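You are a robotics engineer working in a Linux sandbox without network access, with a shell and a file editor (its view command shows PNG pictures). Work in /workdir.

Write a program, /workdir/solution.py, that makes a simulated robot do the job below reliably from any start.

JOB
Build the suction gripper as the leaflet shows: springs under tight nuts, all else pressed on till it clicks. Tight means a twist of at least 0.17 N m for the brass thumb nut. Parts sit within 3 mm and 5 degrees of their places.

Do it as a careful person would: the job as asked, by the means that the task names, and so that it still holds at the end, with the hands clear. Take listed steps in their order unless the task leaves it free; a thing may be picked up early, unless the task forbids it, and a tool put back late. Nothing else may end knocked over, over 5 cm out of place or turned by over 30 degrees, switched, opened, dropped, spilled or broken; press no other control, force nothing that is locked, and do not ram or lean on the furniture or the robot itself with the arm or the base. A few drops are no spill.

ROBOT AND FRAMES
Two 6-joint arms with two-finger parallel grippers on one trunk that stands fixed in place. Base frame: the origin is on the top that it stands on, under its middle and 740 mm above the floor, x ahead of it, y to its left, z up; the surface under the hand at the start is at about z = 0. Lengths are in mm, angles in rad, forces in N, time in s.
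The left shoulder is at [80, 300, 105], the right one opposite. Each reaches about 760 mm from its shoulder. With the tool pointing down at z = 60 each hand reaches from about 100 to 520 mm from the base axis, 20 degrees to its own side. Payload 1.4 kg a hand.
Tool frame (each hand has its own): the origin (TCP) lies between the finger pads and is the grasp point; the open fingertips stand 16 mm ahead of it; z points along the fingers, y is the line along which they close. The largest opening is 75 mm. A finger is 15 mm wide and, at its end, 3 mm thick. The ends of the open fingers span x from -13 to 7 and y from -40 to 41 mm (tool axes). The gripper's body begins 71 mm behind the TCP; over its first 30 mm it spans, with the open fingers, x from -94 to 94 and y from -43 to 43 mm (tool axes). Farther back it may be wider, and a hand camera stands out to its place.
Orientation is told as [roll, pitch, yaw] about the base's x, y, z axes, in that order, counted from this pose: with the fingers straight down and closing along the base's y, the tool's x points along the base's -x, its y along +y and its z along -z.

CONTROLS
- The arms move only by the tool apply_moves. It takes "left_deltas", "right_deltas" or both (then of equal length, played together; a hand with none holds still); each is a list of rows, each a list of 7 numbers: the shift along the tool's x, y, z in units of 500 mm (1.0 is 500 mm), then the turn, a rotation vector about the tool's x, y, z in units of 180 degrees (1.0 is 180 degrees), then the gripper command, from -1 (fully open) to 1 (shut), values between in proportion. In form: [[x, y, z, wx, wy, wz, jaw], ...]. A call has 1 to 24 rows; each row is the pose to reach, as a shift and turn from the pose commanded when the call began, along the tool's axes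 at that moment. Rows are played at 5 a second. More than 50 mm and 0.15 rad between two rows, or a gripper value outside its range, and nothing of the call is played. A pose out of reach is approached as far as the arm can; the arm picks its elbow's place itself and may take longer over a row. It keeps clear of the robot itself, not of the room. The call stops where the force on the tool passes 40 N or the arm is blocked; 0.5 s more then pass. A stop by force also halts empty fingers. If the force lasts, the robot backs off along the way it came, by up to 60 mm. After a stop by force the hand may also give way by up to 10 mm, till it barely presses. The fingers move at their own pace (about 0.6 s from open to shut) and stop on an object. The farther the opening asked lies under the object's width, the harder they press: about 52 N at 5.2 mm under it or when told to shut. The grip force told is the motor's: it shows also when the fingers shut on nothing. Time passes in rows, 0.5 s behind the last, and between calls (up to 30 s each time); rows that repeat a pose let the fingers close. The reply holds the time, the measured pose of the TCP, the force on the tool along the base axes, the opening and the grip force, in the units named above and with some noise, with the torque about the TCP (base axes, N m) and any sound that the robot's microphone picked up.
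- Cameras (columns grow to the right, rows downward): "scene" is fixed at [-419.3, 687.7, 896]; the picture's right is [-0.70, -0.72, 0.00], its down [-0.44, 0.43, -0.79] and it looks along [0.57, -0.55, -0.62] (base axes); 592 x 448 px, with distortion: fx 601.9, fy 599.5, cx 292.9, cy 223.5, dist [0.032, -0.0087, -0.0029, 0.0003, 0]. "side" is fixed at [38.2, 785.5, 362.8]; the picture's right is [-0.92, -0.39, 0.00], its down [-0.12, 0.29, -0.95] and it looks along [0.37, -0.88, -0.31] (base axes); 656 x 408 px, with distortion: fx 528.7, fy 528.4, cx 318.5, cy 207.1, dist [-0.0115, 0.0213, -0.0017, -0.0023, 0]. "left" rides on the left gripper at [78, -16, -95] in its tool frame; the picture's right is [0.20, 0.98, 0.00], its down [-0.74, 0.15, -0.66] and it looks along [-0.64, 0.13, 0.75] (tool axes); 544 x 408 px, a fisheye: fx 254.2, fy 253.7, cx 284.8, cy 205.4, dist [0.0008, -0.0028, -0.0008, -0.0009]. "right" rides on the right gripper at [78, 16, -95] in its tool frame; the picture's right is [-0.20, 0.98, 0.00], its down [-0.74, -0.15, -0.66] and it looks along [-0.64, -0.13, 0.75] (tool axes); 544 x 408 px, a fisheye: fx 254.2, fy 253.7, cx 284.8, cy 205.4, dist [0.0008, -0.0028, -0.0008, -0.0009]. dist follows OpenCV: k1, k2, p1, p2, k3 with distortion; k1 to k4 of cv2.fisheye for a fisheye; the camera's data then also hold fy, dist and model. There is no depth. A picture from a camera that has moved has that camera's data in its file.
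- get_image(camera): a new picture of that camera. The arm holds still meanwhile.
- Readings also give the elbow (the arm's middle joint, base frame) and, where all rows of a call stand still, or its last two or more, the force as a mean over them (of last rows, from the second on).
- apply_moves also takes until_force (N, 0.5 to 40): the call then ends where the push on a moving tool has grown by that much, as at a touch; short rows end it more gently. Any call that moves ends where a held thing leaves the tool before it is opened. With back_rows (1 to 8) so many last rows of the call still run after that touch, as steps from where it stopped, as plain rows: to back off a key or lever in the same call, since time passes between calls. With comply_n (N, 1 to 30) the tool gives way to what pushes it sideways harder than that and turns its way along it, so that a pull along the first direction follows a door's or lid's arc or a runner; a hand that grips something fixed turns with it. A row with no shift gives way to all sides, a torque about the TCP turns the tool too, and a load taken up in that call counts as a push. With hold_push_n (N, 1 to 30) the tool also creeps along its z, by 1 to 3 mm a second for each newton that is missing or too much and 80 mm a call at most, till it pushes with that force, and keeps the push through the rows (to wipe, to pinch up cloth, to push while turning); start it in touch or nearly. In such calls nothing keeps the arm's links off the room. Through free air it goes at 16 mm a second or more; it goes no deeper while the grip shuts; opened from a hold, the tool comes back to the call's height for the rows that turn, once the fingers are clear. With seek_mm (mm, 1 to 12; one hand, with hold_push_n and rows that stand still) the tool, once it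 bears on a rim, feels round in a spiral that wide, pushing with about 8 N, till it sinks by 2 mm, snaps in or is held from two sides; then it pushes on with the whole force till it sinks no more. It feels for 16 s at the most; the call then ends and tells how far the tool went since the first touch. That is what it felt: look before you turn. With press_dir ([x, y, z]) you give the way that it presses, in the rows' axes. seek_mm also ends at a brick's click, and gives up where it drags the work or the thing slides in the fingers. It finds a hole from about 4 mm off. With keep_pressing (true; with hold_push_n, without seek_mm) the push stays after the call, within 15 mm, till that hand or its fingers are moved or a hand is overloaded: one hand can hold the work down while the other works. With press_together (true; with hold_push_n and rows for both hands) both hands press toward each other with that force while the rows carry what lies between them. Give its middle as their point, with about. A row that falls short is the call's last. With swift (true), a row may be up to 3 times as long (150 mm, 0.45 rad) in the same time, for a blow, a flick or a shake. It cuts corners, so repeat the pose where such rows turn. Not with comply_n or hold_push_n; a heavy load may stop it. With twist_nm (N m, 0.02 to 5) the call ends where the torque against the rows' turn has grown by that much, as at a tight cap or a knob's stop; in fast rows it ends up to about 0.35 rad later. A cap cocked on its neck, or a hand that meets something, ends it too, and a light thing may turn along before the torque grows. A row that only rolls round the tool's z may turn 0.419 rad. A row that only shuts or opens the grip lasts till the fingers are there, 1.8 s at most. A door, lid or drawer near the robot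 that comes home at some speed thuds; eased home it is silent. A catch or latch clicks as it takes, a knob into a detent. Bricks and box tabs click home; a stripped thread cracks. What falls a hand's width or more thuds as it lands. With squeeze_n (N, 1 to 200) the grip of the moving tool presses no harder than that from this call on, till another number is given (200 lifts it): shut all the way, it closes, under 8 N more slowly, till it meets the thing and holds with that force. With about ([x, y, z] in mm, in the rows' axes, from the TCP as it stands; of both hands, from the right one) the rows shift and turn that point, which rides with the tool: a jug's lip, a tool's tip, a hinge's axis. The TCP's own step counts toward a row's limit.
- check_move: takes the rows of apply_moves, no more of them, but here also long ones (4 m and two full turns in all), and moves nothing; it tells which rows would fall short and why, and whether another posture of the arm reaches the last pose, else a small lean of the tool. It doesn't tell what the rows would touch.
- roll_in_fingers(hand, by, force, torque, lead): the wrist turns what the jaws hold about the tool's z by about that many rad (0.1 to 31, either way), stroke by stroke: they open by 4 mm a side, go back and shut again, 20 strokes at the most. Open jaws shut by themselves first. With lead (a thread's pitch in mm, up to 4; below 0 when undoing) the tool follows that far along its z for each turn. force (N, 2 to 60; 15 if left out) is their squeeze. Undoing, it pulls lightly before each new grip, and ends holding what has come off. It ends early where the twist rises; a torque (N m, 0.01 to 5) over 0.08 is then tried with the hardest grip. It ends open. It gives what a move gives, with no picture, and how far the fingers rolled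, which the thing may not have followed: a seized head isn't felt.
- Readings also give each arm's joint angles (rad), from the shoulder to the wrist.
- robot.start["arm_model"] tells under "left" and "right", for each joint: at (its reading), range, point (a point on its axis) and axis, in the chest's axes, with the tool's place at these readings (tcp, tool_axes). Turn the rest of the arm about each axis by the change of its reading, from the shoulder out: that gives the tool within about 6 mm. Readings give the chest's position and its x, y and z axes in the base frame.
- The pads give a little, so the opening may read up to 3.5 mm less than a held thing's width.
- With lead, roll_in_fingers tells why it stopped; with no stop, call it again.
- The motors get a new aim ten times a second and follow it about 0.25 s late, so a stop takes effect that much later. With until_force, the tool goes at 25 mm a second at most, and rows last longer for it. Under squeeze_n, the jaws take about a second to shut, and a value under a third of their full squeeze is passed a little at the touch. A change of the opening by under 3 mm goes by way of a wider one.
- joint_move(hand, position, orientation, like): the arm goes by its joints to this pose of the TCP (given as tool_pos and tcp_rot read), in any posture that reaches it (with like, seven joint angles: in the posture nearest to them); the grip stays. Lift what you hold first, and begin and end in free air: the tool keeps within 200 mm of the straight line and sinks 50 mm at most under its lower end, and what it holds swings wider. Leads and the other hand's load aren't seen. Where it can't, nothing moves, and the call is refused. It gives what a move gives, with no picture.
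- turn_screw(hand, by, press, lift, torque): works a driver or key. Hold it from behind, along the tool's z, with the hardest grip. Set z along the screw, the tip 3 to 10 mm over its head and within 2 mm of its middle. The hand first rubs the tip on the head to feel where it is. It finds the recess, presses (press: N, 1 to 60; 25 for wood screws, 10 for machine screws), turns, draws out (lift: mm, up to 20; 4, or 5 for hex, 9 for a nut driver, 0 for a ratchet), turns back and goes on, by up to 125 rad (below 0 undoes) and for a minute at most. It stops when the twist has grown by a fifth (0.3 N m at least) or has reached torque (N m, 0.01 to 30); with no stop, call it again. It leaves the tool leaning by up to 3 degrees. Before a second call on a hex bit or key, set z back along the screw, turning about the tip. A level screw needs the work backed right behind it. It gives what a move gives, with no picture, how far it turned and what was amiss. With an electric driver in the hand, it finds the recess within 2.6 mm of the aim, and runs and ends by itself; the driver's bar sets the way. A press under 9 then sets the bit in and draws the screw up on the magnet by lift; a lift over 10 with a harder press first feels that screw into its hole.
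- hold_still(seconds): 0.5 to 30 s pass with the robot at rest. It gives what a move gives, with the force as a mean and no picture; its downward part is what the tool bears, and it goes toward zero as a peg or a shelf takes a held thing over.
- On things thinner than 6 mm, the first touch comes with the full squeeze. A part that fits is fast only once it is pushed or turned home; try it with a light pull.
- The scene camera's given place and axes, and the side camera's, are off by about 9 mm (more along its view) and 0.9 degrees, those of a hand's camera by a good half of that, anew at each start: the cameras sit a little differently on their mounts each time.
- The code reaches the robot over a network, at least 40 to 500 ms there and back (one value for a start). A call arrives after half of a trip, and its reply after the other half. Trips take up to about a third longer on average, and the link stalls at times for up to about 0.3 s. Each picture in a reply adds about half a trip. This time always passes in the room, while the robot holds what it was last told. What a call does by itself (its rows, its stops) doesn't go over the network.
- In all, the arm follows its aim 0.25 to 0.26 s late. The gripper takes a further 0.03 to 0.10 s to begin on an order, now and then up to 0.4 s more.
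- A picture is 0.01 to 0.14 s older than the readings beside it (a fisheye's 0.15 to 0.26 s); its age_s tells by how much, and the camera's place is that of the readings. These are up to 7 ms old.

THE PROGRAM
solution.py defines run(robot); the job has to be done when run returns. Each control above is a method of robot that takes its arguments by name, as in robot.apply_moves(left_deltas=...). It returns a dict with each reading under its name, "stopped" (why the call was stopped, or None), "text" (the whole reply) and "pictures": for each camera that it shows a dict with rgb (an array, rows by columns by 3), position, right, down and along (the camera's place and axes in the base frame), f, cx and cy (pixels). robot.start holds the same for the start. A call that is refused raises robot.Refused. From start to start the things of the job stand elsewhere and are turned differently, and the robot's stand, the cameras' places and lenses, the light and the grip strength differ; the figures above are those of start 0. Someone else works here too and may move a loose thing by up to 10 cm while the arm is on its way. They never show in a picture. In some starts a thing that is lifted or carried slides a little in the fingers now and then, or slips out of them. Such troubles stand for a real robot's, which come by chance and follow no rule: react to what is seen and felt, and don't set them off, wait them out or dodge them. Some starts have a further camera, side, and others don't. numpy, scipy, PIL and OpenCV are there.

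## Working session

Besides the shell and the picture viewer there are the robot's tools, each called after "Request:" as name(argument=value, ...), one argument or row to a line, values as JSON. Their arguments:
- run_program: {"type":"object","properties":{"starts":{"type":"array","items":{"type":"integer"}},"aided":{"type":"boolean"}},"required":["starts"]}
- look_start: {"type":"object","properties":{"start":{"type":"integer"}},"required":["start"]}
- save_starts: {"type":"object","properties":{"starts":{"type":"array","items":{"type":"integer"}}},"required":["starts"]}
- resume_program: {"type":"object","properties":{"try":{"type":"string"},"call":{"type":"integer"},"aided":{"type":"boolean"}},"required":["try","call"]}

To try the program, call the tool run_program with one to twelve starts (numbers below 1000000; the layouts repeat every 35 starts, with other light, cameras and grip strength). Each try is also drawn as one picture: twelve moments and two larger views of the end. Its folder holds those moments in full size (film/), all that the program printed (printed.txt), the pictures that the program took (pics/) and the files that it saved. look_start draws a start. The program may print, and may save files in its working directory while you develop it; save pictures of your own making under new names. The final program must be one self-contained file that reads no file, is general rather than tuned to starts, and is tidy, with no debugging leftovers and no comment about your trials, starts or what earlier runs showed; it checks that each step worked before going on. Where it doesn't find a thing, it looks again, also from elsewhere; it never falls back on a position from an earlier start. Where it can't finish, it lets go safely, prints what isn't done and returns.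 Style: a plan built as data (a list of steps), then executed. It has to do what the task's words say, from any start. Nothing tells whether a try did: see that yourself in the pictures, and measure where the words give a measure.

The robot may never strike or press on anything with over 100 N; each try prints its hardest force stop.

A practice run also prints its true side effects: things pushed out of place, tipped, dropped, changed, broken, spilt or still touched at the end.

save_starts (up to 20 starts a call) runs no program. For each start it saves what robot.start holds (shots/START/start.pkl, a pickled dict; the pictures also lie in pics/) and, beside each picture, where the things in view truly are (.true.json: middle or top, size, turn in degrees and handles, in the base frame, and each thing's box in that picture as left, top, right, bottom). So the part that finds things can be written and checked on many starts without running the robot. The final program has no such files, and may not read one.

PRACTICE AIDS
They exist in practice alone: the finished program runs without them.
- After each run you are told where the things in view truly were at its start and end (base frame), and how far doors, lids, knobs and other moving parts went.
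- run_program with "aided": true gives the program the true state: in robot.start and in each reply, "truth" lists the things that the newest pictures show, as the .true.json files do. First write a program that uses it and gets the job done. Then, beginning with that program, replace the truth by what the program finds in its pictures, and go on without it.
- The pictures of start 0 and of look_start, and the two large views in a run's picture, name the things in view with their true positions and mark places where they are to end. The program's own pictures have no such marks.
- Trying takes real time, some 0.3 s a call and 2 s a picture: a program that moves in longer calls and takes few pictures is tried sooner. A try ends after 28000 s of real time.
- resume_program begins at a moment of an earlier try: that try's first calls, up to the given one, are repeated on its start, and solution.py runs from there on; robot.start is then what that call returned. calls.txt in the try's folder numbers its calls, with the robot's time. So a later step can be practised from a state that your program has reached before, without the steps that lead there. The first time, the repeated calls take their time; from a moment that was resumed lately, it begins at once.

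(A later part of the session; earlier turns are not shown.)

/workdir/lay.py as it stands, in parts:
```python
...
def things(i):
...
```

View /workdir/v/a.png

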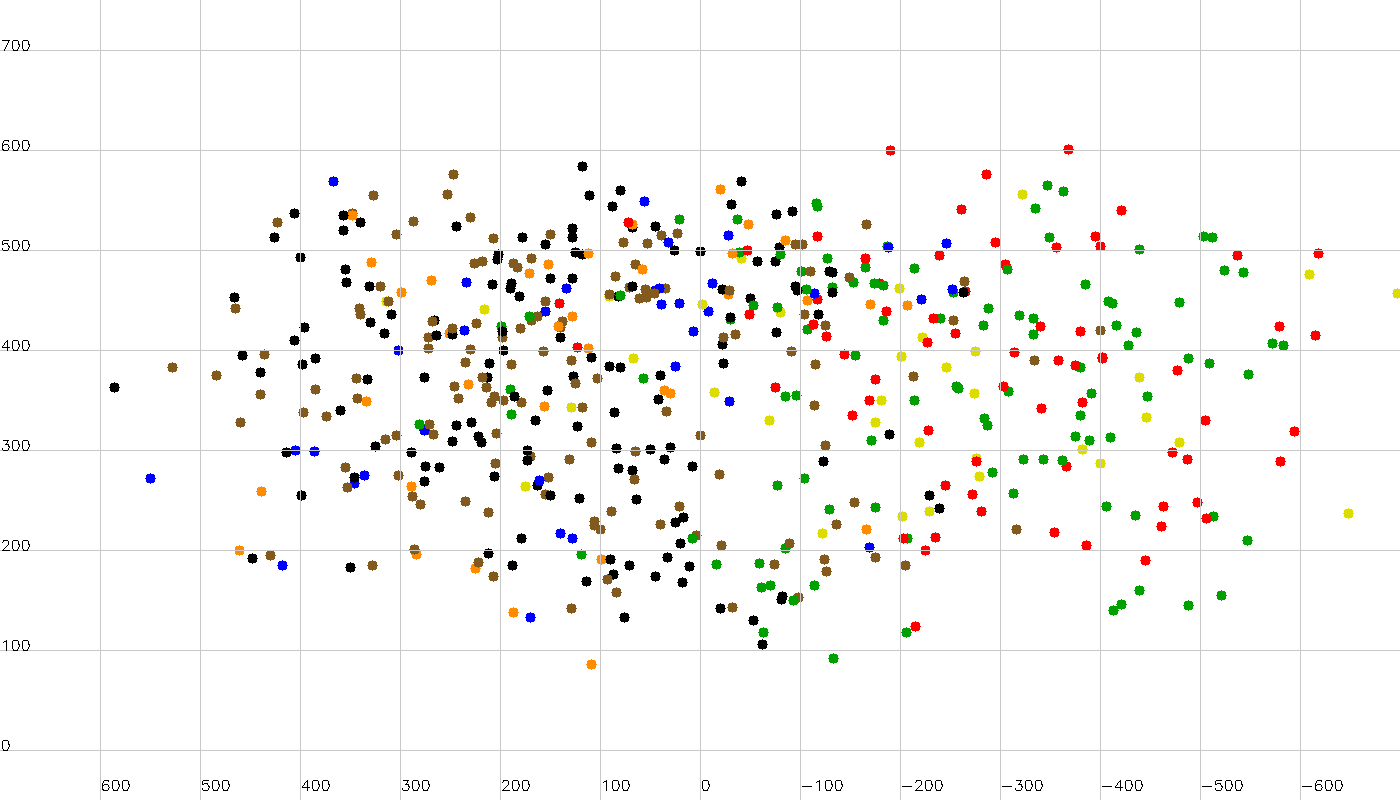

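```bash
cd /workdir; cat > base0.py <<'E'
import numpy as np, cv2, time, pickle
from scipy.spatial.transform import Rotation as Rot
R0=np.diag([-1.,1,-1])
def rpy(r,p,y): return Rot.from_euler('xyz',[r,p,y]).as_matrix()@R0
class Arm:
    def __init__(s,robot,name):
        s.robot=robot; s.n=name; s.jaw=-1.; s.take(robot.start); s.cp=s.p.copy(); s.cR=s.R.copy()
    def take(s,r):
        s.r=r; s.p=np.array(r[s.n+'_tool_pos']); s.R=rpy(*r[s.n+'_tcp_rot']); s.F=np.array(r[s.n+'_contact_force']); s.gap=r[s.n+'_finger_gap']
    def show(s,tag=''):
        r=s.r
        print(tag,s.n,'t',r['t'],'cmd',s.cp.round(1),'p-cmd',(s.p-s.cp).round(1),'rot err',np.degrees(Rot.from_matrix(s.R@s.cR.T).as_rotvec()).round(1),'F',s.F,'M',r[s.n+'_moment'],'gap',s.gap,r[s.n+'_finger_force'],'q',r[s.n+'_joint angles'],r['stopped'],list(r.get('pictures',{})))
    def go(s,p=None,R=None,jaw=None,step=40,hold=0,**kw):
        p=s.cp if p is None else np.array(p,float); R=s.cR if R is None else R
        if jaw is not None: s.jaw=jaw
        d=s.cR.T@(p-s.cp); w=Rot.from_matrix(s.cR.T@R).as_rotvec()
        n=int(max(1,np.ceil(np.linalg.norm(d)/step),np.ceil(np.linalg.norm(w)/0.14)))
        rows=[[*(d*k/n/500),*(w*k/n/np.pi),s.jaw] for k in range(1,n+1)]
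        rows+= [rows[-1]]*hold
        rows=[[float(x) for x in r] for r in rows]
        t=time.time()
        r=s.robot.apply_moves(**{s.n+'_deltas':rows},**kw)
        s.cp=p.copy(); s.cR=R.copy(); s.take(r); s.show('go %d rows %.1fs'%(len(rows),time.time()-t)); return r
    def pic(s,cam=None):
        t=time.time(); r=s.robot.get_image(camera=cam or s.n); s.take(r); s.show('pic %.1fs'%(time.time()-t)); return r['pictures'][cam or s.n]
E
cat base0.py > solution.py; cat >> solution.py <<'E'
def run(robot):
    print([k for k in dir(robot) if not k.startswith('_')])
    print(robot.start.get('truth'))
    L=Arm(robot,'left'); Rr=Arm(robot,'right')
    r=L.go([400,292,200]); print(r['text']); print(r.keys())
    L.go([480,20,170],rpy(0,-0.5,-0.2)); L.pic(); print(L.r['text']); print(L.r.get('truth'))
    L.go([560,0,170],rpy(0,-0.6,-0.2)); L.pic()
    L.go([560,-100,170],rpy(0,-0.6,-0.2)); L.pic()
    L.go([370,-80,220],rpy(0,0.3,0)); L.pic()
    L.go([370,-80,140],rpy(0,0.3,0)); L.pic()
    L.go([350,-80,130],rpy(0,0,0)); L.pic()
    L.go([350,-80,130],rpy(0,0,-0.8)); L.pic()
    L.go([350,-80,130],rpy(0,0,-1.57)); L.pic()
    L.go([300,0,120],rpy(0,0,-0.8)); L.pic()
    L.go(jaw=1); L.pic()
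    L.go(jaw=0.4); L.pic()
    L.pic('scene'); L.pic('side')
E
```

```text
(no output)
```

Request:
run_program(
  starts=[0],
  aided=true,
)

```text
start 0: the program crashed; ended at 4 s after 3 calls; force stops 0; side effects: none; picture: runs/003_start0/film.png
truly, at the start (base frame, mm): spring middle [467.0, 189.0, 13.0], turned 146.0 degrees; spring middle [338.0, 86.0, 13.0], turned 8.0 degrees; spring middle [472.0, 150.0, 13.0], turned 6.0 degrees; spring middle [524.0, 244.0, 13.0], turned 174.0 degrees; vacuum ejector middle [267.0, 346.0, 16.0], turned -85.0 degrees; silencer middle [526.0, -48.0, 13.0], turned 155.0 degrees; box probe middle [413.0, -222.0, 26.0], turned 116.0 degrees; blanking cap middle [213.0, -235.0, 9.0], turned -144.0 degrees; blanking cap middle [486.0, -305.0, 9.0], turned -180.0 degrees; brass thumb nut middle [364.0, 246.0, 8.0], turned -115.0 degrees; suction cup middle [468.0, -153.0, 19.0], turned -72.0 degrees; brass thumb nut middle [205.0, -21.0, 8.0], turned 35.0 degrees; suction cup middle [383.0, -380.0, 19.0], turned 17.0 degrees; brass thumb nut middle [294.0, 170.0, 8.0], turned -174.0 degrees; suction cup middle [387.0, -509.0, 19.0], turned -13.0 degrees; brass thumb nut middle [529.0, 287.0, 8.0], turned 157.0 degrees
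truly, at the end (base frame, mm): spring middle [467.0, 189.0, 13.0], turned 146.0 degrees; spring middle [338.0, 86.0, 13.0], turned 8.0 degrees; spring middle [472.0, 150.0, 13.0], turned 6.0 degrees; spring middle [524.0, 244.0, 13.0], turned 174.0 degrees; vacuum ejector middle [267.0, 346.0, 16.0], turned -85.0 degrees; silencer middle [526.0, -48.0, 13.0], turned 155.0 degrees; box probe middle [413.0, -222.0, 26.0], turned 116.0 degrees; blanking cap middle [213.0, -235.0, 9.0], turned -144.0 degrees; blanking cap middle [486.0, -305.0, 9.0], turned -180.0 degrees; brass thumb nut middle [364.0, 246.0, 8.0], turned -115.0 degrees; suction cup middle [468.0, -153.0, 19.0], turned -72.0 degrees; brass thumb nut middle [205.0, -21.0, 8.0], turned 35.0 degrees; suction cup middle [383.0, -380.0, 19.0], turned 17.0 degrees; brass thumb nut middle [294.0, 170.0, 8.0], turned -174.0 degrees; suction cup middle [387.0, -509.0, 19.0], turned -13.0 degrees; brass thumb nut middle [529.0, 287.0, 8.0], turned 157.0 degrees
.9]
left_tcp_rot: [-0.019, -0.038, 0.005]
left_contact_force: [-1.8, -0.1, -0.6]
left_moment: [0.0, -0.09, -0.04]
left_finger_gap: 74.9
left_finger_force: 0.1
left_joint angles: [0.01, 0.436, 0.0, 1.161, 1.504, 1.553, 0.016]
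left_elbow: [191.2, 297.7, 345.2]
left hand out of reach, approached as far as the arm can: row 2 (row 2: joint 4 at its end (1 is at the shoulder); short by 18.0 mm and 0.0 rad)
right_tool_pos: [399.2, -292.3, 122.4]
right_tcp_rot: [0.019, 0.009, -0.005]
right_contact_force: [-0.4, -0.9, -0.5]
right_moment: [-0.03, -0.01, 0.02]
right_finger_gap: 75.0
right_finger_force: 0.0
right_joint angles: [0.01, 0.447, 0.0, 1.29, 1.415, 1.552, 0.016]
right_elbow: [195.3, -294.1, 343.6]
left joints allow a turn about the tool's z of: [2.094, -2.094]
chest position: [-0.1, -0.0, 105.0]
chest axes: [[1.0, 0.0, 0.0], [0.0, 1.0, 0.0], [0.0, 0.0, 1.0]]
dict_keys(['stopped', 'text', 't', 'left_tool_pos', 'left_tcp_rot', 'left_contact_force', 'left_moment', 'left_finger_gap', 'left_finger_force', 'left_joint angles', 'left_elbow', 'left hand out of reach, approached as far as the arm can', 'right_tool_pos', 'right_tcp_rot', 'right_contact_force', 'right_moment', 'right_finger_gap', 'right_finger_force', 'right_joint angles', 'right_elbow', "left joints allow a turn about the tool's z of", 'chest position', 'chest axes', 'truth', 'pictures'])
go 8 rows 0.8s left t 3.3 cmd [480.  20. 170.] p-cmd [ -9.9   4.4 -43.1] rot err [-0.   1.7 -1.2] F [-1.9  1.3 -1.9] M [0.08, 0.04, 0.0] gap 74.9 0.1 q [0.618, 0.653, 0.0, 0.969, 1.079, 1.742, 0.36] None []
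Traceback (most recent call last):
  File "solution.py", line 31, in run
    L.go([480,20,170],rpy(0,-0.5,-0.2)); L.pic(); print(L.r['text']); print(L.r.get('truth'))
                                         ~~~~~^^
  File "solution.py", line 25, in pic
    t=time.time(); r=s.robot.get_image(camera=cam or s.n); s.take(r); s.show('pic %.1fs'%(time.time()-t)); return r['pictures'][cam or s.n]
                                                           ~~~~~~^^^
  File "solution.py", line 9, in take
    s.r=r; s.p=np.array(r[s.n+'_tool_pos']); s.R=rpy(*r[s.n+'_tcp_rot']); s.F=np.array(r[s.n+'_contact_force']); s.gap=r[s.n+'_finger_gap']
                        ~^^^^^^^^^^^^^^^^^
KeyError: 'left_tool_pos'
```

```bash
cd /workdir; head -c 1500 runs/003_start0/printed.txt; ls runs/003_start0 runs/003_start0/*/; cat runs/003_start0/calls.txt | cut -c1-300; cat > kin.py <<'E'
import numpy as np, pickle
from scipy.spatial.transform import Rotation as Rot
def zero_model(m):
    idx=[0,1,3,4,5,6]
    P=np.array(m['point'])[idx]+[0,0,105]; A=np.array(m['axis'])[idx]; A/=np.linalg.norm(A,axis=1)[:,None]
    q=np.array(m['at'])[idx]; tcp=np.array(m['tcp'])+[0,0,105]; R=np.array(m['tool_axes']).T
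    qz=np.array([0,0,np.pi/2,np.pi/2,np.pi/2,0])
    for i in range(6):
        M=Rot.from_rotvec(A[i]*(qz[i]-q[i])).as_matrix()
        P[i+1:]=(P[i+1:]-P[i])@M.T+P[i]; A[i+1:]=A[i+1:]@M.T; tcp=M@(tcp-P[i])+P[i]; R=M@R
    return P,A,tcp,R
if __name__=='__main__':
    np.set_printoptions(precision=3,suppress=True)
    for i in (0,1,7):
      for n in('left','right'):
        s=pickle.load(open(f'shots/{i}/start.pkl','rb'))
        P,A,t,R=zero_model(s['arm_model'][n]); print(np.c_[P,A],t,R.ravel())
        p=s['pictures'][n]; Rt=Rot.from_euler('xyz',s[n+'_tcp_rot']).as_matrix()@np.diag([-1.,1,-1])
        print(Rt.T@(p['position']-s[n+'_tool_pos']),Rt.T@p['right'],Rt.T@p['down'],Rt.T@p['along'],p['dist'],p['fy'])
E
python3 kin.py
```

```text
['Refused', 'start']
[{'name': 'spring', 'centre': [467.0, 189.0, 13.0], 'size': [17.0, 16.0, 26.0], 'yaw': 146.0, 'tilt': 0, 'foot_top_z': [0.0, 26.0]}, {'name': 'spring', 'centre': [338.0, 86.0, 13.0], 'size': [17.0, 16.0, 26.0], 'yaw': 8.0, 'tilt': 0, 'foot_top_z': [0.0, 26.0]}, {'name': 'spring', 'centre': [472.0, 150.0, 13.0], 'size': [17.0, 16.0, 26.0], 'yaw': 6.0, 'tilt': 0, 'foot_top_z': [0.0, 26.0]}, {'name': 'spring', 'centre': [524.0, 244.0, 13.0], 'size': [17.0, 16.0, 26.0], 'yaw': 174.0, 'tilt': 0, 'foot_top_z': [0.0, 26.0]}, {'name': 'vacuum ejector', 'centre': [267.0, 346.0, 16.0], 'size': [50.0, 24.0, 32.0], 'yaw': -85.0, 'tilt': 0, 'foot_top_z': [0.0, 32.0]}, {'name': 'silencer', 'centre': [526.0, -48.0, 13.0], 'size': [18.0, 18.0, 26.0], 'yaw': 155.0, 'tilt': 0, 'foot_top_z': [0.0, 26.0]}, {'name': 'box probe', 'centre': [413.0, -222.0, 26.0], 'size': [24.0, 24.0, 52.0], 'yaw': 116.0, 'tilt': 0, 'foot_top_z': [0.0, 52.0]}, {'name': 'blanking cap', 'centre': [213.0, -235.0, 9.0], 'size': [18.0, 18.0, 18.0], 'yaw':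 -144.0, 'tilt': 0, 'foot_top_z': [0.0, 18.0]}, {'name': 'blanking cap', 'centre': [486.0, -305.0, 9.0], 'size': [18.0, 18.0, 18.0], 'yaw': -180.0, 'tilt': 0, 'foot_top_z': [0.0, 18.0]}, {'name': 'brass thumb nut', 'centre': [364.0, 246.0, 8.0], 'size': [25.0, 25.0, 16.0], 'yaw': -115.0, 'tilt': 0, 'foot_top_z': [0.0, 16.0]}, {'name': 'suction cup', 'centre': [468.0, -153.0, 19.0], 'size': [36.0, 36.0, 37.0], 'yaw': -72.0, 'tilt': 0, 'foot_top_z': [0runs/003_start0:
calls.txt
film
film.png
pics
printed.txt
solution.py

runs/003_start0/film/:
00_0s.png
01_0s.png
02_0s.png
03_0s.png
04_0s.png
05_0s.png
06_4s.png
07_4s.png
08_4s.png
09_4s.png
10_4s.png
11_4s.png

runs/003_start0/pics/:
000_left.json
000_left.png
000_right.json
000_right.png
000_scene.json
000_scene.png
000_side.json
000_side.png
003_left.json
003_left.png
1 1.0 s apply_moves
2 3.3 s apply_moves
3 3.5 s get_image
[[ 60.    300.     64.1     0.      0.     -1.   ]
 [ 80.002 299.927 105.     -0.      1.      0.   ]
 [ 79.949 299.981 369.066  -0.      1.     -0.   ]
 [324.993 300.039 429.026  -0.      1.      0.   ]
 [364.448 299.99  355.039   1.      0.      0.   ]
 [324.985 300.065 319.821  -0.     -0.      1.   ]] [280.992 300.012 188.793] [-1. -0.  0. -0.  1.  0. -0.  0. -1.]
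[ 76.895 -15.526 -95.022] [ 0.203  0.979 -0.001] [-0.74   0.153 -0.656] [-0.642  0.133  0.755] [ 0.001 -0.003 -0.001 -0.001] 253.7
[[  60.    -300.      64.1      0.       0.       1.   ]
 [  80.001 -300.009  105.       0.       1.       0.   ]
 [  79.984 -299.995  369.077    0.       1.      -0.   ]
 [ 324.985 -300.028  429.031    0.       1.      -0.   ]
 [ 364.474 -300.034  354.993   -1.       0.      -0.   ]
 [ 325.004 -299.964  319.719    0.       0.      -1.   ]] [ 280.939 -299.976  188.672] [-1.  0.  0.  0.  1.  0. -0.  0. -1.]
[ 77.73   15.715 -94.314] [-0.204  0.979  0.   ] [-0.74  -0.154 -0.655] [-0.641 -0.134  0.756] [ 0.001 -0.003 -0.001 -0.001] 253.7
[[ 60.    300.     64.1     0.      0.     -1.   ]
 [ 80.001 299.982 105.     -0.      1.      0.   ]
 [ 79.997 299.979 369.071  -0.      1.     -0.   ]
 [324.977 299.967 429.131  -0.      1.     -0.   ]
 [364.465 300.03  355.109   1.      0.      0.   ]
 [324.973 299.975 319.821  -0.      0.      1.   ]] [280.963 299.995 188.823] [-1.  0.  0.  0.  1. -0. -0. -0. -1.]
[ 77.159 -16.91  -95.453] [ 0.203  0.979 -0.001] [-0.739  0.152 -0.656] [-0.643  0.133  0.755] [ 0.001 -0.003 -0.001 -0.001] 253.7
[[  60.    -300.      64.1      0.       0.       1.   ]
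 [  80.001 -299.985  105.      -0.       1.       0.   ]
 [  79.97  -299.949  369.069   -0.       1.      -0.   ]
 [ 324.954 -299.976  429.049   -0.       1.      -0.   ]
 [ 364.499 -300.036  355.037   -1.      -0.      -0.   ]
 [ 324.961 -300.021  319.74     0.       0.      -1.   ]] [ 280.94  -300.011  188.777] [-1. -0.  0. -0.  1.  0. -0.  0. -1.]
[ 78.501  16.596 -94.355] [-0.203  0.979  0.001] [-0.739 -0.152 -0.656] [-0.642 -0.134  0.755] [ 0.001 -0.003 -0.001 -0.001] 253.7
[[ 60.    300.     64.1     0.      0.     -1.   ]
 [ 80.002 299.955 105.     -0.      1.      0.   ]
 [ 80.043 299.965 369.067  -0.      1.     -0.   ]
 [325.046 299.978 428.984  -0.      1.     -0.   ]
 [364.475 299.98  354.998   1.      0.     -0.   ]
 [324.993 299.985 319.677   0.     -0.      1.   ]] [280.972 299.989 188.721] [-1. -0. -0. -0.  1.  0.  0.  0. -1.]
[ 78.743 -16.081 -95.512] [0.205 0.979 0.   ] [-0.739  0.155 -0.656] [-0.642  0.135  0.755] [ 0.001 -0.003 -0.001 -0.001] 253.7
[[  60.    -300.      64.1      0.       0.       1.   ]
 [  80.001 -299.992  105.       0.       1.       0.   ]
 [  79.955 -299.969  368.999    0.       1.       0.   ]
 [ 324.972 -299.983  429.072    0.       1.      -0.   ]
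 [ 364.459 -300.056  355.034   -1.       0.       0.   ]
 [ 324.987 -300.028  319.762   -0.      -0.      -1.   ]] [ 281.016 -300.043  188.723] [-1.  0. -0.  0.  1. -0.  0.  0. -1.]
[ 77.064  16.276 -94.238] [-0.201  0.98   0.   ] [-0.74  -0.152 -0.655] [-0.642 -0.132  0.755] [ 0.001 -0.003 -0.001 -0.001] 253.7
```

```bash
cd /workdir; cat > base0.py <<'E'
import numpy as np, cv2, time, pickle
from scipy.spatial.transform import Rotation as Rot
np.set_printoptions(precision=2,suppress=True,linewidth=200)
R0=np.diag([-1.,1,-1])
def rpy(r,p,y): return Rot.from_euler('xyz',[r,p,y]).as_matrix()@R0
LOG=[]
class Arm:
    def __init__(s,robot,name):
        s.robot=robot; s.n=name; s.jaw=-1.; s.take(robot.start if name+'_tool_pos' in robot.start else robot.hold_still(seconds=0.5)); s.cp=s.p.copy(); s.cR=s.R.copy()
    def take(s,r):
        s.r=r; s.p=np.array(r[s.n+'_tool_pos']); s.R=rpy(*r[s.n+'_tcp_rot']); s.F=np.array(r[s.n+'_contact_force']); s.gap=r[s.n+'_finger_gap']
    def show(s,tag=''):
        r=s.r
        extra=[l for l in r['text'].split('\n') if not l.startswith(('t:','left_','right_','chest','left joints','right joints'))]
        print(tag,s.n[0],'t',r['t'],'cmd',s.cp.round(1),'p-cmd',(s.p-s.cp).round(1),'rerr',np.degrees(Rot.from_matrix(s.R@s.cR.T).as_rotvec()).round(1),'F',s.F,'M',r[s.n+'_moment'],'gap',s.gap,r[s.n+'_finger_force'],r['stopped'] or '',extra or '')
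    def go(s,p=None,R=None,jaw=None,step=40,hold=0,**kw):
        p=s.cp if p is None else np.array(p,float); R=s.cR if R is None else R
        if jaw is not None: s.jaw=jaw
        d=s.cR.T@(p-s.cp); w=Rot.from_matrix(s.cR.T@R).as_rotvec()
        n=int(max(1,np.ceil(np.linalg.norm(d)/step),np.ceil(np.linalg.norm(w)/0.14)))
        rows=[[*(d*k/n/500),*(w*k/n/np.pi),s.jaw] for k in range(1,n+1)]
        rows+= [rows[-1]]*hold
        rows=[[float(x) for x in r] for r in rows]
        t=time.time()
        r=s.robot.apply_moves(**{s.n+'_deltas':rows},**kw)
        s.cp=p.copy(); s.cR=R.copy(); s.take(r); s.show('go%d %.1fs'%(len(rows),time.time()-t)); return r
    def pic(s,cam=None):
        t=time.time(); r=s.robot.get_image(camera=cam or s.n); print('pic %.1fs'%(time.time()-t))
        LOG.append(dict(arm=s.n,cam=cam or s.n,pic=r['pictures'][cam or s.n],r=s.r,cp=s.cp,cR=s.cR,truth=r.get('truth'))); pickle.dump(LOG,open('log.pkl','wb'))
        s.ir=r
        return r['pictures'][cam or s.n]
E
cat base0.py > solution.py; cat >> solution.py <<'E'
def run(robot):
    L=Arm(robot,'left'); Rr=Arm(robot,'right')
    r=L.go([400,292,160])
    L.go([480,20,170],rpy(0,-0.5,-0.2)); L.pic(); print(L.ir['text'],L.ir.keys())
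    L.go([560,0,170],rpy(0,-0.5,-0.1)); L.pic()
    L.go([560,-100,170],rpy(0,-0.5,-0.1)); L.pic()
    L.go([370,-80,200],rpy(0,0.0,0)); L.pic()
    L.go([340,-60,150],rpy(0,0.3,0)); L.pic()
    L.go([350,-60,130],rpy(0,0,0)); L.pic();  print(L.ir.get('truth'))
    L.go([350,-60,130],rpy(0,0,-0.8)); L.pic()
    L.go([350,-60,130],rpy(0,0,-1.57)); L.pic()
    L.go([300,0,120],rpy(0,0,-0.8)); L.pic()
    L.go(jaw=1); L.pic()
    L.go(jaw=0.4); L.pic()
    L.pic('scene'); L.pic('side')
E
```

```text
(no output)
```

Request:
run_program(
  starts=[0],
  aided=true,
)

```text
start 0: the program ran to its end; ended at 20 s after 25 calls; force stops 0; side effects: none; picture: runs/004_start0/film.png
truly, at the start (base frame, mm): spring middle [467.0, 189.0, 13.0], turned 146.0 degrees; spring middle [338.0, 86.0, 13.0], turned 8.0 degrees; spring middle [472.0, 150.0, 13.0], turned 6.0 degrees; spring middle [524.0, 244.0, 13.0], turned 174.0 degrees; vacuum ejector middle [267.0, 346.0, 16.0], turned -85.0 degrees; silencer middle [526.0, -48.0, 13.0], turned 155.0 degrees; box probe middle [413.0, -222.0, 26.0], turned 116.0 degrees; blanking cap middle [213.0, -235.0, 9.0], turned -144.0 degrees; blanking cap middle [486.0, -305.0, 9.0], turned -180.0 degrees; brass thumb nut middle [364.0, 246.0, 8.0], turned -115.0 degrees; suction cup middle [468.0, -153.0, 19.0], turned -72.0 degrees; brass thumb nut middle [205.0, -21.0, 8.0], turned 35.0 degrees; suction cup middle [383.0, -380.0, 19.0], turned 17.0 degrees; brass thumb nut middle [294.0, 170.0, 8.0], turned -174.0 degrees; suction cup middle [387.0, -509.0, 19.0], turned -13.0 degrees; brass thumb nut middle [529.0, 287.0, 8.0], turned 157.0 degrees
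truly, at the end (base frame, mm): spring middle [467.0, 189.0, 13.0], turned 146.0 degrees; spring middle [338.0, 86.0, 13.0], turned 8.0 degrees; spring middle [472.0, 150.0, 13.0], turned 6.0 degrees; spring middle [524.0, 244.0, 13.0], turned 174.0 degrees; vacuum ejector middle [267.0, 346.0, 16.0], turned -85.0 degrees; silencer middle [526.0, -48.0, 13.0], turned 155.0 degrees; box probe middle [413.0, -222.0, 26.0], turned 116.0 degrees; blanking cap middle [213.0, -235.0, 9.0], turned -144.0 degrees; blanking cap middle [486.0, -305.0, 9.0], turned -180.0 degrees; brass thumb nut middle [364.0, 246.0, 8.0], turned -115.0 degrees; suction cup middle [468.0, -153.0, 19.0], turned -72.0 degrees; brass thumb nut middle [205.0, -21.0, 8.0], turned 35.0 degrees; suction cup middle [383.0, -380.0, 19.0], turned 17.0 degrees; brass thumb nut middle [294.0, 170.0, 8.0], turned -174.0 degrees; suction cup middle [387.0, -509.0, 19.0], turned -13.0 degrees; brass thumb nut middle [529.0, 287.0, 8.0], turned 157.0 degrees
.0], 'yaw': 174.0, 'tilt': 0, 'foot_top_z': [0.0, 26.0]}, {'name': 'vacuum ejector', 'centre': [267.0, 346.0, 16.0], 'size': [50.0, 24.0, 32.0], 'yaw': -85.0, 'tilt': 0, 'foot_top_z': [0.0, 32.0]}, {'name': 'silencer', 'centre': [526.0, -48.0, 13.0], 'size': [18.0, 18.0, 26.0], 'yaw': 155.0, 'tilt': 0, 'foot_top_z': [0.0, 26.0]}, {'name': 'box probe', 'centre': [413.0, -222.0, 26.0], 'size': [24.0, 24.0, 52.0], 'yaw': 116.0, 'tilt': 0, 'foot_top_z': [0.0, 52.0]}, {'name': 'blanking cap', 'centre': [213.0, -235.0, 9.0], 'size': [18.0, 18.0, 18.0], 'yaw': -144.0, 'tilt': 0, 'foot_top_z': [0.0, 18.0]}, {'name': 'blanking cap', 'centre': [486.0, -305.0, 9.0], 'size': [18.0, 18.0, 18.0], 'yaw': -180.0, 'tilt': 0, 'foot_top_z': [0.0, 18.0]}, {'name': 'brass thumb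 nut', 'centre': [364.0, 246.0, 8.0], 'size': [25.0, 25.0, 16.0], 'yaw': -115.0, 'tilt': 0, 'foot_top_z': [0.0, 16.0]}, {'name': 'suction cup', 'centre': [468.0, -153.0, 19.0], 'size': [36.0, 36.0, 37.0], 'yaw': -72.0, 'tilt': 0, 'foot_top_z': [0.0, 37.0]}, {'name': 'brass thumb nut', 'centre': [205.0, -21.0, 8.0], 'size': [25.0, 25.0, 16.0], 'yaw': 35.0, 'tilt': 0, 'foot_top_z': [0.0, 16.0]}, {'name': 'suction cup', 'centre': [383.0, -380.0, 19.0], 'size': [36.0, 36.0, 37.0], 'yaw': 17.0, 'tilt': 0, 'foot_top_z': [0.0, 37.0]}, {'name': 'brass thumb nut', 'centre': [294.0, 170.0, 8.0], 'size': [25.0, 25.0, 16.0], 'yaw': -174.0, 'tilt': 0, 'foot_top_z': [0.0, 16.0]}, {'name': 'suction cup', 'centre': [387.0, -509.0, 19.0], 'size': [36.0, 36.0, 37.0], 'yaw': -13.0, 'tilt': 0, 'foot_top_z': [0.0, 37.0]}, {'name': 'brass thumb nut', 'centre': [529.0, 287.0, 8.0], 'size': [25.0, 25.0, 16.0], 'yaw': 157.0, 'tilt': 0, 'foot_top_z': [0.0, 16.0]}]
go6 0.7s l t 12.1 cmd [350. -60. 130.] p-cmd [69.6 95.8 22.1] rerr [ -3.7 -29.3  -5.6] F [-0.7  1.2  0.1] M [-0.01, 0.05, 0.0] gap 74.9 0.0  
pic 0.9s
go6 0.7s l t 14.3 cmd [350. -60. 130.] p-cmd [70.  95.5  8. ] rerr [ -2.  -27.6  -6. ] F [ 1.5 -0.5  0. ] M [0.03, 0.06, 0.03] gap 74.9 0.1  
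pic 0.7s
go6 0.8s l t 16.6 cmd [300.   0. 120.] p-cmd [93.1 99.7 -9.7] rerr [ -0.5 -28.9  -9. ] F [ 2.1 -0.6  0.4] M [0.08, 0.01, -0.02] gap 74.9 0.0  
pic 0.8s
go1 0.5s l t 18.2 cmd [300.   0. 120.] p-cmd [ 92.8  99.1 -10.2] rerr [ -0.9 -29.1  -8.8] F [ 0.8 -1.6 -0.2] M [0.06, 0.03, -0.04] gap 0.2 38.8  
pic 1.0s
go1 0.4s l t 19.5 cmd [300.   0. 120.] p-cmd [ 92.8  99.2 -10.2] rerr [ -0.9 -29.1  -8.8] F [ 0.4 -1.5  0.5] M [0.03, 0.0, 0.02] gap 22.2 0.1  
pic 0.7s
pic 0.6s
pic 0.6s
```

```bash
cd /workdir; cut -c1-600 runs/004_start0/printed.txt; cat > mont.py <<'E'
import sys,cv2,numpy as np,os
def montage(ims,cols,out='v/a.png',labels=None):
    h=max(i.shape[0] for i in ims); w=max(i.shape[1] for i in ims)
    rows=(len(ims)+cols-1)//cols
    M=np.zeros((rows*h,cols*w,3),np.uint8)
    for k,i in enumerate(ims):
        if i.ndim==2: i=np.dstack([i]*3)
        i=np.ascontiguousarray(i)
        if labels: cv2.putText(i,str(labels[k]),(2,12),0,.45,(255,0,255),1)
        M[k//cols*h:k//cols*h+i.shape[0],k%cols*w:k%cols*w+i.shape[1]]=i
    cv2.imwrite(out,M)
if __name__=='__main__':
    cols=int(sys.argv[1]); sc=float(sys.argv[2]); fs=sys.argv[3:]
    crop=None
    if ',' in fs[0]: crop=[int(x) for x in fs.pop(0).split(',')]
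    ims=[cv2.imread(f) for f in fs]
    if crop: ims=[i[crop[1]:crop[3],crop[0]:crop[2]] for i in ims]
    montage([cv2.resize(i,None,fx=sc,fy=sc,interpolation=cv2.INTER_CUBIC if sc>1 else cv2.INTER_AREA) for i in ims],cols,labels=[os.path.basename(f)[:-4] for f in fs])
E
python3 mont.py 3 1 $(ls runs/004_start0/pics/*left.png | tail -n +2)
```

```text
go2 0.4s l t 1.0 cmd [400. 292. 160.] p-cmd [ 4.3  0.1 -4.6] rerr [-0.  -2.1 -0. ] F [-2.3 -0.1 -1. ] M [0.0, -0.09, -0.04] gap 74.9 0.1  ['left hand out of reach, approached as far as the arm can: row 2 (row 2: joint 4 at its end (1 is at the shoulder); short by 6.0 mm and 0.0 rad)']
go8 0.8s l t 3.3 cmd [480.  20. 170.] p-cmd [-6.   0.5 -0.7] rerr [-0.7  0.8 -1.3] F [-1.9  1.2 -2. ] M [0.08, 0.03, 0.0] gap 74.9 0.1  
pic 0.8s
taken dict_keys(['stopped', 'text', 'taken', 'truth', 'pictures'])
go3 0.4s l t 4.5 cmd [560.   0. 170.] p-cmd [-65.2   9.5  10.5] rerr [-2.4 -2.8 -6.3] F [-0.3  1.2  0.7] M [-0.01, -0.03, -0.06] gap 74.9 0.1  ["left hand out of reach, approached as far as the arm can: row 1 (row 1: the arm can't take that pose from this posture; short by 15.0 mm and 0.017 rad)"]
pic 0.7s
go3 0.4s l t 5.6 cmd [ 560. -100.  170.] p-cmd [-68.5 112.    2.4] rerr [-1.3 -1.2 -6.1] F [-1.2  1.5  0.6] M [-0.04, -0.04, 0.0] gap 74.9 0.1  ["left hand out of reach, approached as far as the arm can: row 1 (row 1: the arm can't take that pose from this posture; short by 32.0 mm and 0.0 rad)"]
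pic 0.8s
go5 0.5s l t 7.2 cmd [370. -80. 200.] p-cmd [ 45.6 112.6 -32.2] rerr [ -0.8 -17.   -8.5] F [ 1.2 -1.4  0.6] M [-0.02, -0.02, -0.03] gap 74.9 0.1  ['left hand out of reach, approached as far as the arm can: row 3 (row 3: joint 4 at its end (1 is at the shoulder); short by 29.0 mm and 0.087 rad)']
pic 0.7s
go3 0.4s l t 8.3 cmd [340. -60. 150.] p-cmd [69.8 93.8 11.2] rerr [ -2.4 -31.7  -8.1] F [ 0.9 -1.2  1.3] M [0.01, -0.04, -0.01] gap 74.9 0.0  ['left hand out of reach, approached as far as the arm can: row 1 (row 1: joint 4 at its end (1 is at the shoulder); short by 8.0 mm and 0.052 rad)']
pic 0.7s
go3 0.5s l t 9.9 cmd [350. -60. 130.] p-cmd [68.4 96.3 11.9] rerr [ -2.1 -27.   -7.7] F [ 1.6 -1.3  0.8] M [0.04, 0.1, -0.05] gap 74.9 0.1  
pic 0.7s
[{'name': 'spring', 'centre': [467.0, 189.0, 13.0], 'size': [17.0, 16.0, 26.0], 'yaw': 146.0, 'tilt': 0, 'foot_top_z': [0.0, 26.0]}, {'name': 'spring', 'centre': [338.0, 86.0, 13.0], 'size': [17.0, 16.0, 26.0], 'yaw': 8.0, 'tilt': 0, 'foot_top_z': [0.0, 26.0]}, {'name': 'spring', 'centre': [472.0, 150.0, 13.0], 'size': [17.0, 16.0, 26.0], 'yaw': 6.0, 'tilt': 0, 'foot_top_z': [0.0, 26.0]}, {'name': 'spring', 'centre': [524.0, 244.0, 13.0], 'size': [17.0, 16.0, 26.0], 'yaw': 174.0, 'tilt': 0, 'foot_top_z': [0.0, 26.0]}, {'name': 'vacuum ejector', 'centre': [267.0, 346.0, 16.0], 'size': [50.0, 24
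go6 0.7s l t 12.1 cmd [350. -60. 130.] p-cmd [69.6 95.8 22.1] rerr [ -3.7 -29.3  -5.6] F [-0.7  1.2  0.1] M [-0.01, 0.05, 0.0] gap 74.9 0.0  
pic 0.9s
go6 0.7s l t 14.3 cmd [350. -60. 130.] p-cmd [70.  95.5  8. ] rerr [ -2.  -27.6  -6. ] F [ 1.5 -0.5  0. ] M [0.03, 0.06, 0.03] gap 74.9 0.1  
pic 0.7s
go6 0.8s l t 16.6 cmd [300.   0. 120.] p-cmd [93.1 99.7 -9.7] rerr [ -0.5 -28.9  -9. ] F [ 2.1 -0.6  0.4] M [0.08, 0.01, -0.02] gap 74.9 0.0  
pic 0.8s
go1 0.5s l t 18.2 cmd [300.   0. 120.] p-cmd [ 92.8  99.1 -10.2] rerr [ -0.9 -29.1  -8.8] F [ 0.8 -1.6 -0.2] M [0.06, 0.03, -0.04] gap 0.2 38.8  
pic 1.0s
go1 0.4s l t 19.5 cmd [300.   0. 120.] p-cmd [ 92.8  99.2 -10.2] rerr [ -0.9 -29.1  -8.8] F [ 0.4 -1.5  0.5] M [0.03, 0.0, 0.02] gap 22.2 0.1  
pic 0.7s
pic 0.6s
pic 0.6s
```

View /workdir/v/a.png

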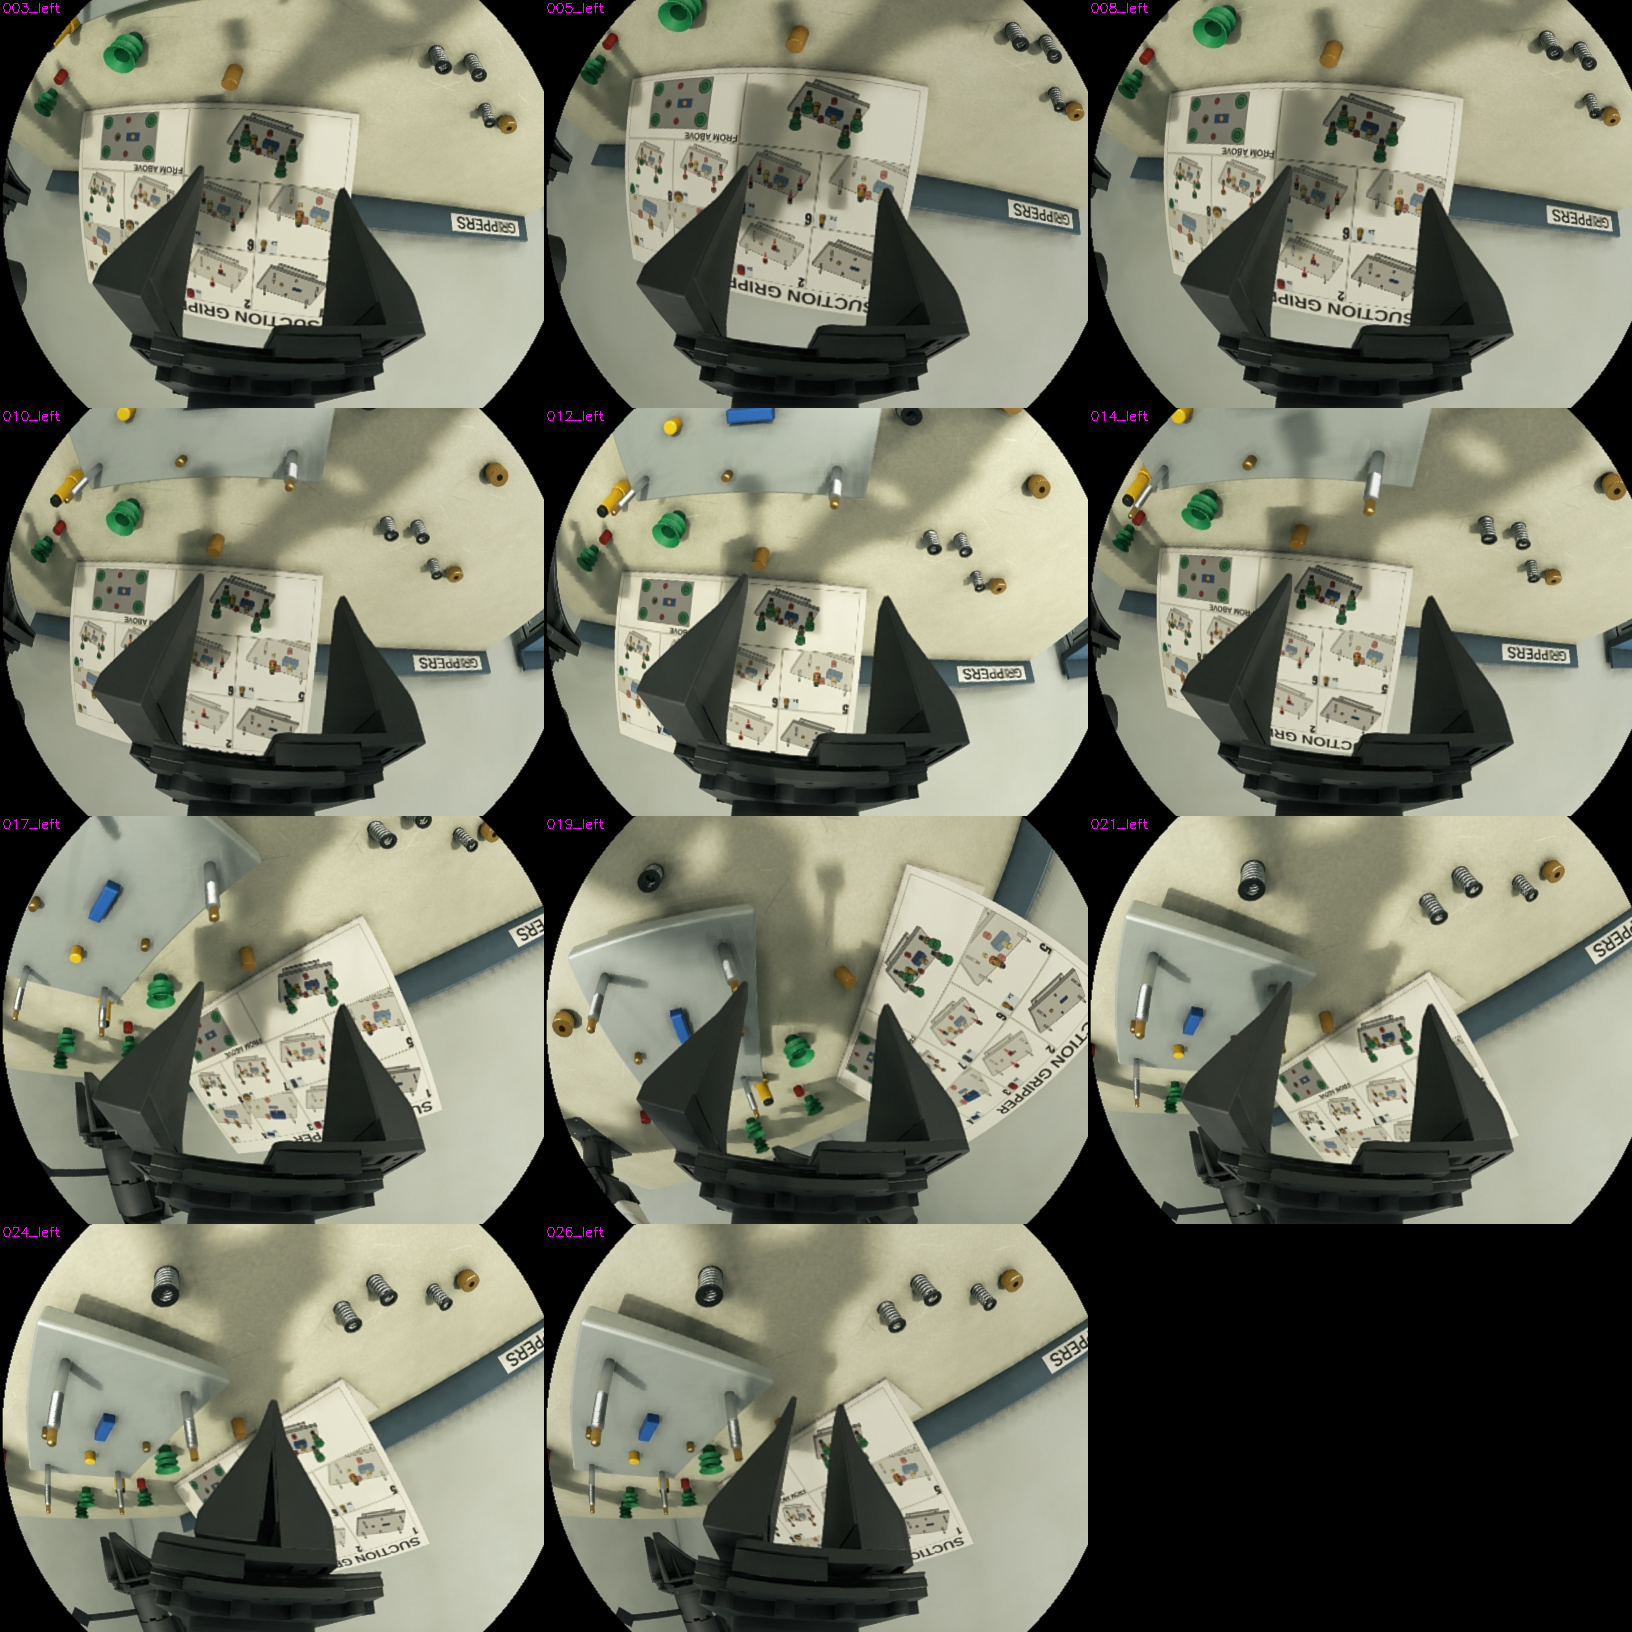

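```bash
cd /workdir; cat > kin.py <<'E'
import numpy as np
from scipy.spatial.transform import Rotation as Rot
R0=np.diag([-1.,1,-1])
def rpy(r,p,y): return Rot.from_euler('xyz',[r,p,y]).as_matrix()@R0
def rx(a): c,s=np.cos(a),np.sin(a); return np.array([[1,0,0],[0,c,-s],[0,s,c]])
def ry(a): c,s=np.cos(a),np.sin(a); return np.array([[c,0,s],[0,1,0],[-s,0,c]])
def rz(a): c,s=np.cos(a),np.sin(a); return np.array([[c,-s,0],[s,c,0],[0,0,1]])
LO=np.array([-2.58309,-1.53589,0.03491,-1.53589,0.03491,-2.05949]); HI=np.array([3.01942,2.05949,3.05433,1.53589,3.10669,2.05949])
L1=264.07; L2=np.hypot(245,60); A2=np.arctan2(60,245); L3=74.; L4=166.27; OFF=44.
def fk(q,sg):
    R=rz(-sg*q[0]); p=np.array([60,sg*300,105.])+R@[20,0,0]
    R=R@ry(q[1]); p=p+R@[0,0,L1]
    R=R@ry(q[2]-np.pi/2); p=p+R@[245,0,60]
    R=R@ry(q[3]-np.pi/2); p=p+R@[0,0,-L3]
    R=R@rx(sg*(q[4]-np.pi/2))@rz(sg*q[5]); p=p+R@[-OFF,0,-L4]
    return p,R@R0
def ik(p,R,sg):
    w=np.asarray(p)-OFF*R[:,0]-L4*R[:,2]-[60,sg*300,105]
    phi=np.arctan2(w[1],w[0]); M=rz(-phi)@R@R0
    pitch=np.arctan2(M[0,2],M[2,2]); roll=-np.arcsin(M[1,2]); spin=np.arctan2(M[1,0],M[1,1])
    r=np.hypot(w[0],w[1])-20+L3*np.sin(pitch); z=w[2]+L3*np.cos(pitch)
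    c=(r*r+z*z-L1*L1-L2*L2)/(2*L1*L2)
    if abs(c)>1: return None
    b=np.arccos(c); q1=np.arctan2(r,z)-np.arctan2(L2*np.sin(b),L1+L2*c); q2=b+A2
    return np.array([-sg*phi,q1,q2,pitch-q1-q2+np.pi,sg*roll+np.pi/2,sg*spin])
def ok(q,m=0.03): return q is not None and (q>LO+m).all() and (q<HI-m).all() and q[2]>A2+0.15
if __name__=='__main__':
    import pickle
    np.set_printoptions(precision=3,suppress=True)
    for e in pickle.load(open('runs/004_start0/log.pkl','rb'))[:9]:
      for n,sg in(('left',1),('right',-1)):
        r=e['r']; q=np.array(r[n+'_joint angles'])[[0,1,3,4,5,6]]; p,R=fk(q,sg)
        print(q,p-r[n+'_tool_pos'],ik(r[n+'_tool_pos'],rpy(*r[n+'_tcp_rot']),sg)-q)
    import lay
    ds=[]
    for i in range(35):
        for t in lay.things(i):
            x,y,_=t['centre']; ds.append(min(np.hypot(x-60,y-300),np.hypot(x-60,y+300)))
    print(np.sort(ds)[:20].round(),np.sort(ds)[-60:].round())
    for lean in (0,.2,.4,.6):
        print('lean',lean)
        for r in range(100,680,40):
            zs=[z for z in range(0,400,5) if ok(ik([60+r,300,z],rpy(0,-lean,0),1))]
            print('  ',r,(min(zs),max(zs)) if zs else None,end='')
        print()
E
python3 kin.py
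```

```text
[0.62  0.745 0.641 1.295 1.74  0.36 ] [-0.608  0.005  0.065] [-0.     0.003 -0.005  0.002  0.001  0.   ]
[0.01  0.447 1.29  1.415 1.552 0.016] [-0.05  -0.479 -0.391] [ 0.001 -0.001  0.    -0.    -0.     0.   ]
[0.618 0.908 0.307 1.398 1.752 0.365] [-0.409 -0.496  0.274] [-0.001 -0.004  0.01  -0.006  0.002  0.001]
[0.01  0.447 1.29  1.415 1.552 0.016] [-0.05  -0.579 -0.391] [ 0.001 -0.001  0.    -0.    -0.     0.   ]
[0.618 0.918 0.314 1.415 1.756 0.368] [ 0.113 -0.354 -0.012] [-0.001 -0.001  0.001  0.001 -0.     0.002]
[0.01  0.447 1.29  1.415 1.552 0.016] [-0.05  -0.479 -0.391] [ 0.001 -0.001  0.    -0.    -0.     0.   ]
[0.654 0.709 0.67  1.504 1.721 0.485] [ 0.467  0.256 -0.158] [ 0.001  0.001 -0.002  0.003 -0.     0.002]
[0.01  0.447 1.29  1.415 1.552 0.016] [-0.05  -0.479 -0.391] [ 0.001 -0.001  0.    -0.    -0.     0.   ]
[0.649 0.709 0.695 1.511 1.691 0.489] [ 0.378 -0.185 -0.025] [ 0.    -0.001  0.002  0.001 -0.     0.   ]
[0.01  0.447 1.29  1.415 1.552 0.016] [-0.05  -0.479 -0.391] [ 0.001 -0.001  0.    -0.    -0.     0.   ]
[0.675 0.442 1.236 1.049 1.803 0.49 ] [-0.182  0.171 -0.597] [ 0.    -0.    -0.002  0.001 -0.    -0.   ]
[0.01  0.447 1.29  1.415 1.552 0.016] [-0.05  -0.479 -0.391] [ 0.001 -0.001  0.    -0.    -0.     0.   ]
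[ 0.754  0.442  1.225  1.033  1.845 -0.206] [-0.185  0.323 -0.028] [-0.     0.001 -0.002  0.001 -0.001 -0.001]
[0.01  0.447 1.29  1.415 1.552 0.016] [-0.05  -0.479 -0.391] [ 0.001 -0.001  0.    -0.    -0.     0.   ]
[ 0.819  0.424  1.353  0.981  1.873 -0.916] [0.371 0.304 0.035] [ 0.001 -0.    -0.     0.001 -0.     0.   ]
[0.01  0.447 1.29  1.415 1.552 0.016] [-0.05  -0.479 -0.391] [ 0.001 -0.001  0.    -0.    -0.     0.   ]
[ 0.693  0.213  1.702  0.801  1.845 -0.328] [-0.343  0.239 -0.272] [-0.    -0.    -0.    -0.001 -0.001  0.   ]
[0.01  0.447 1.29  1.415 1.552 0.016] [ 0.05  -0.479 -0.391] [ 0.001 -0.002  0.001 -0.001 -0.     0.   ]
[106. 110. 128. 133. 137. 137. 138. 142. 143. 147. 148. 149. 150. 157.
 159. 162. 163. 166. 167. 168.] [488. 488. 488. 489. 489. 491. 493. 493. 495. 495. 495. 496. 496. 497.
 498. 499. 499. 500. 500. 503. 504. 507. 508. 510. 511. 513. 513. 516.
 517. 518. 518. 518. 519. 521. 521. 521. 522. 522. 525. 526. 528. 529.
 530. 530. 530. 532. 534. 539. 540. 542. 545. 546. 546. 547. 551. 555.
 555. 561. 571. 574.]
lean 0
   100 (0, 140)   140 (0, 155)   180 (0, 165)   220 (0, 170)   260 (0, 170)   300 (0, 160)   340 (0, 145)   380 (0, 120)   420 (0, 85)   460 (0, 25)   500 None   540 None   580 None   620 None   660 None
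lean 0.2
   100 (0, 160)   140 (0, 185)   180 (0, 205)   220 (0, 210)   260 (0, 215)   300 (0, 210)   340 (0, 200)   380 (0, 185)   420 (0, 160)   460 (0, 120)   500 (0, 55)   540 None   580 None   620 None   660 None
lean 0.4
   100 (0, 190)   140 (0, 220)   180 (0, 245)   220 (0, 255)   260 (0, 265)   300 (0, 265)   340 (0, 260)   380 (0, 250)   420 (0, 230)   460 (0, 200)   500 (0, 150)   540 (0, 80)   580 None   620 None   660 None
lean 0.6
   100 (0, 230)   140 (0, 265)   180 (0, 290)   220 (0, 310)   260 (0, 315)   300 (0, 320)   340 (0, 315)   380 (0, 305)   420 (0, 290)   460 (0, 265)   500 (0, 225)   540 (0, 175)   580 (0, 110)   620 (0, 0)   660 None
```

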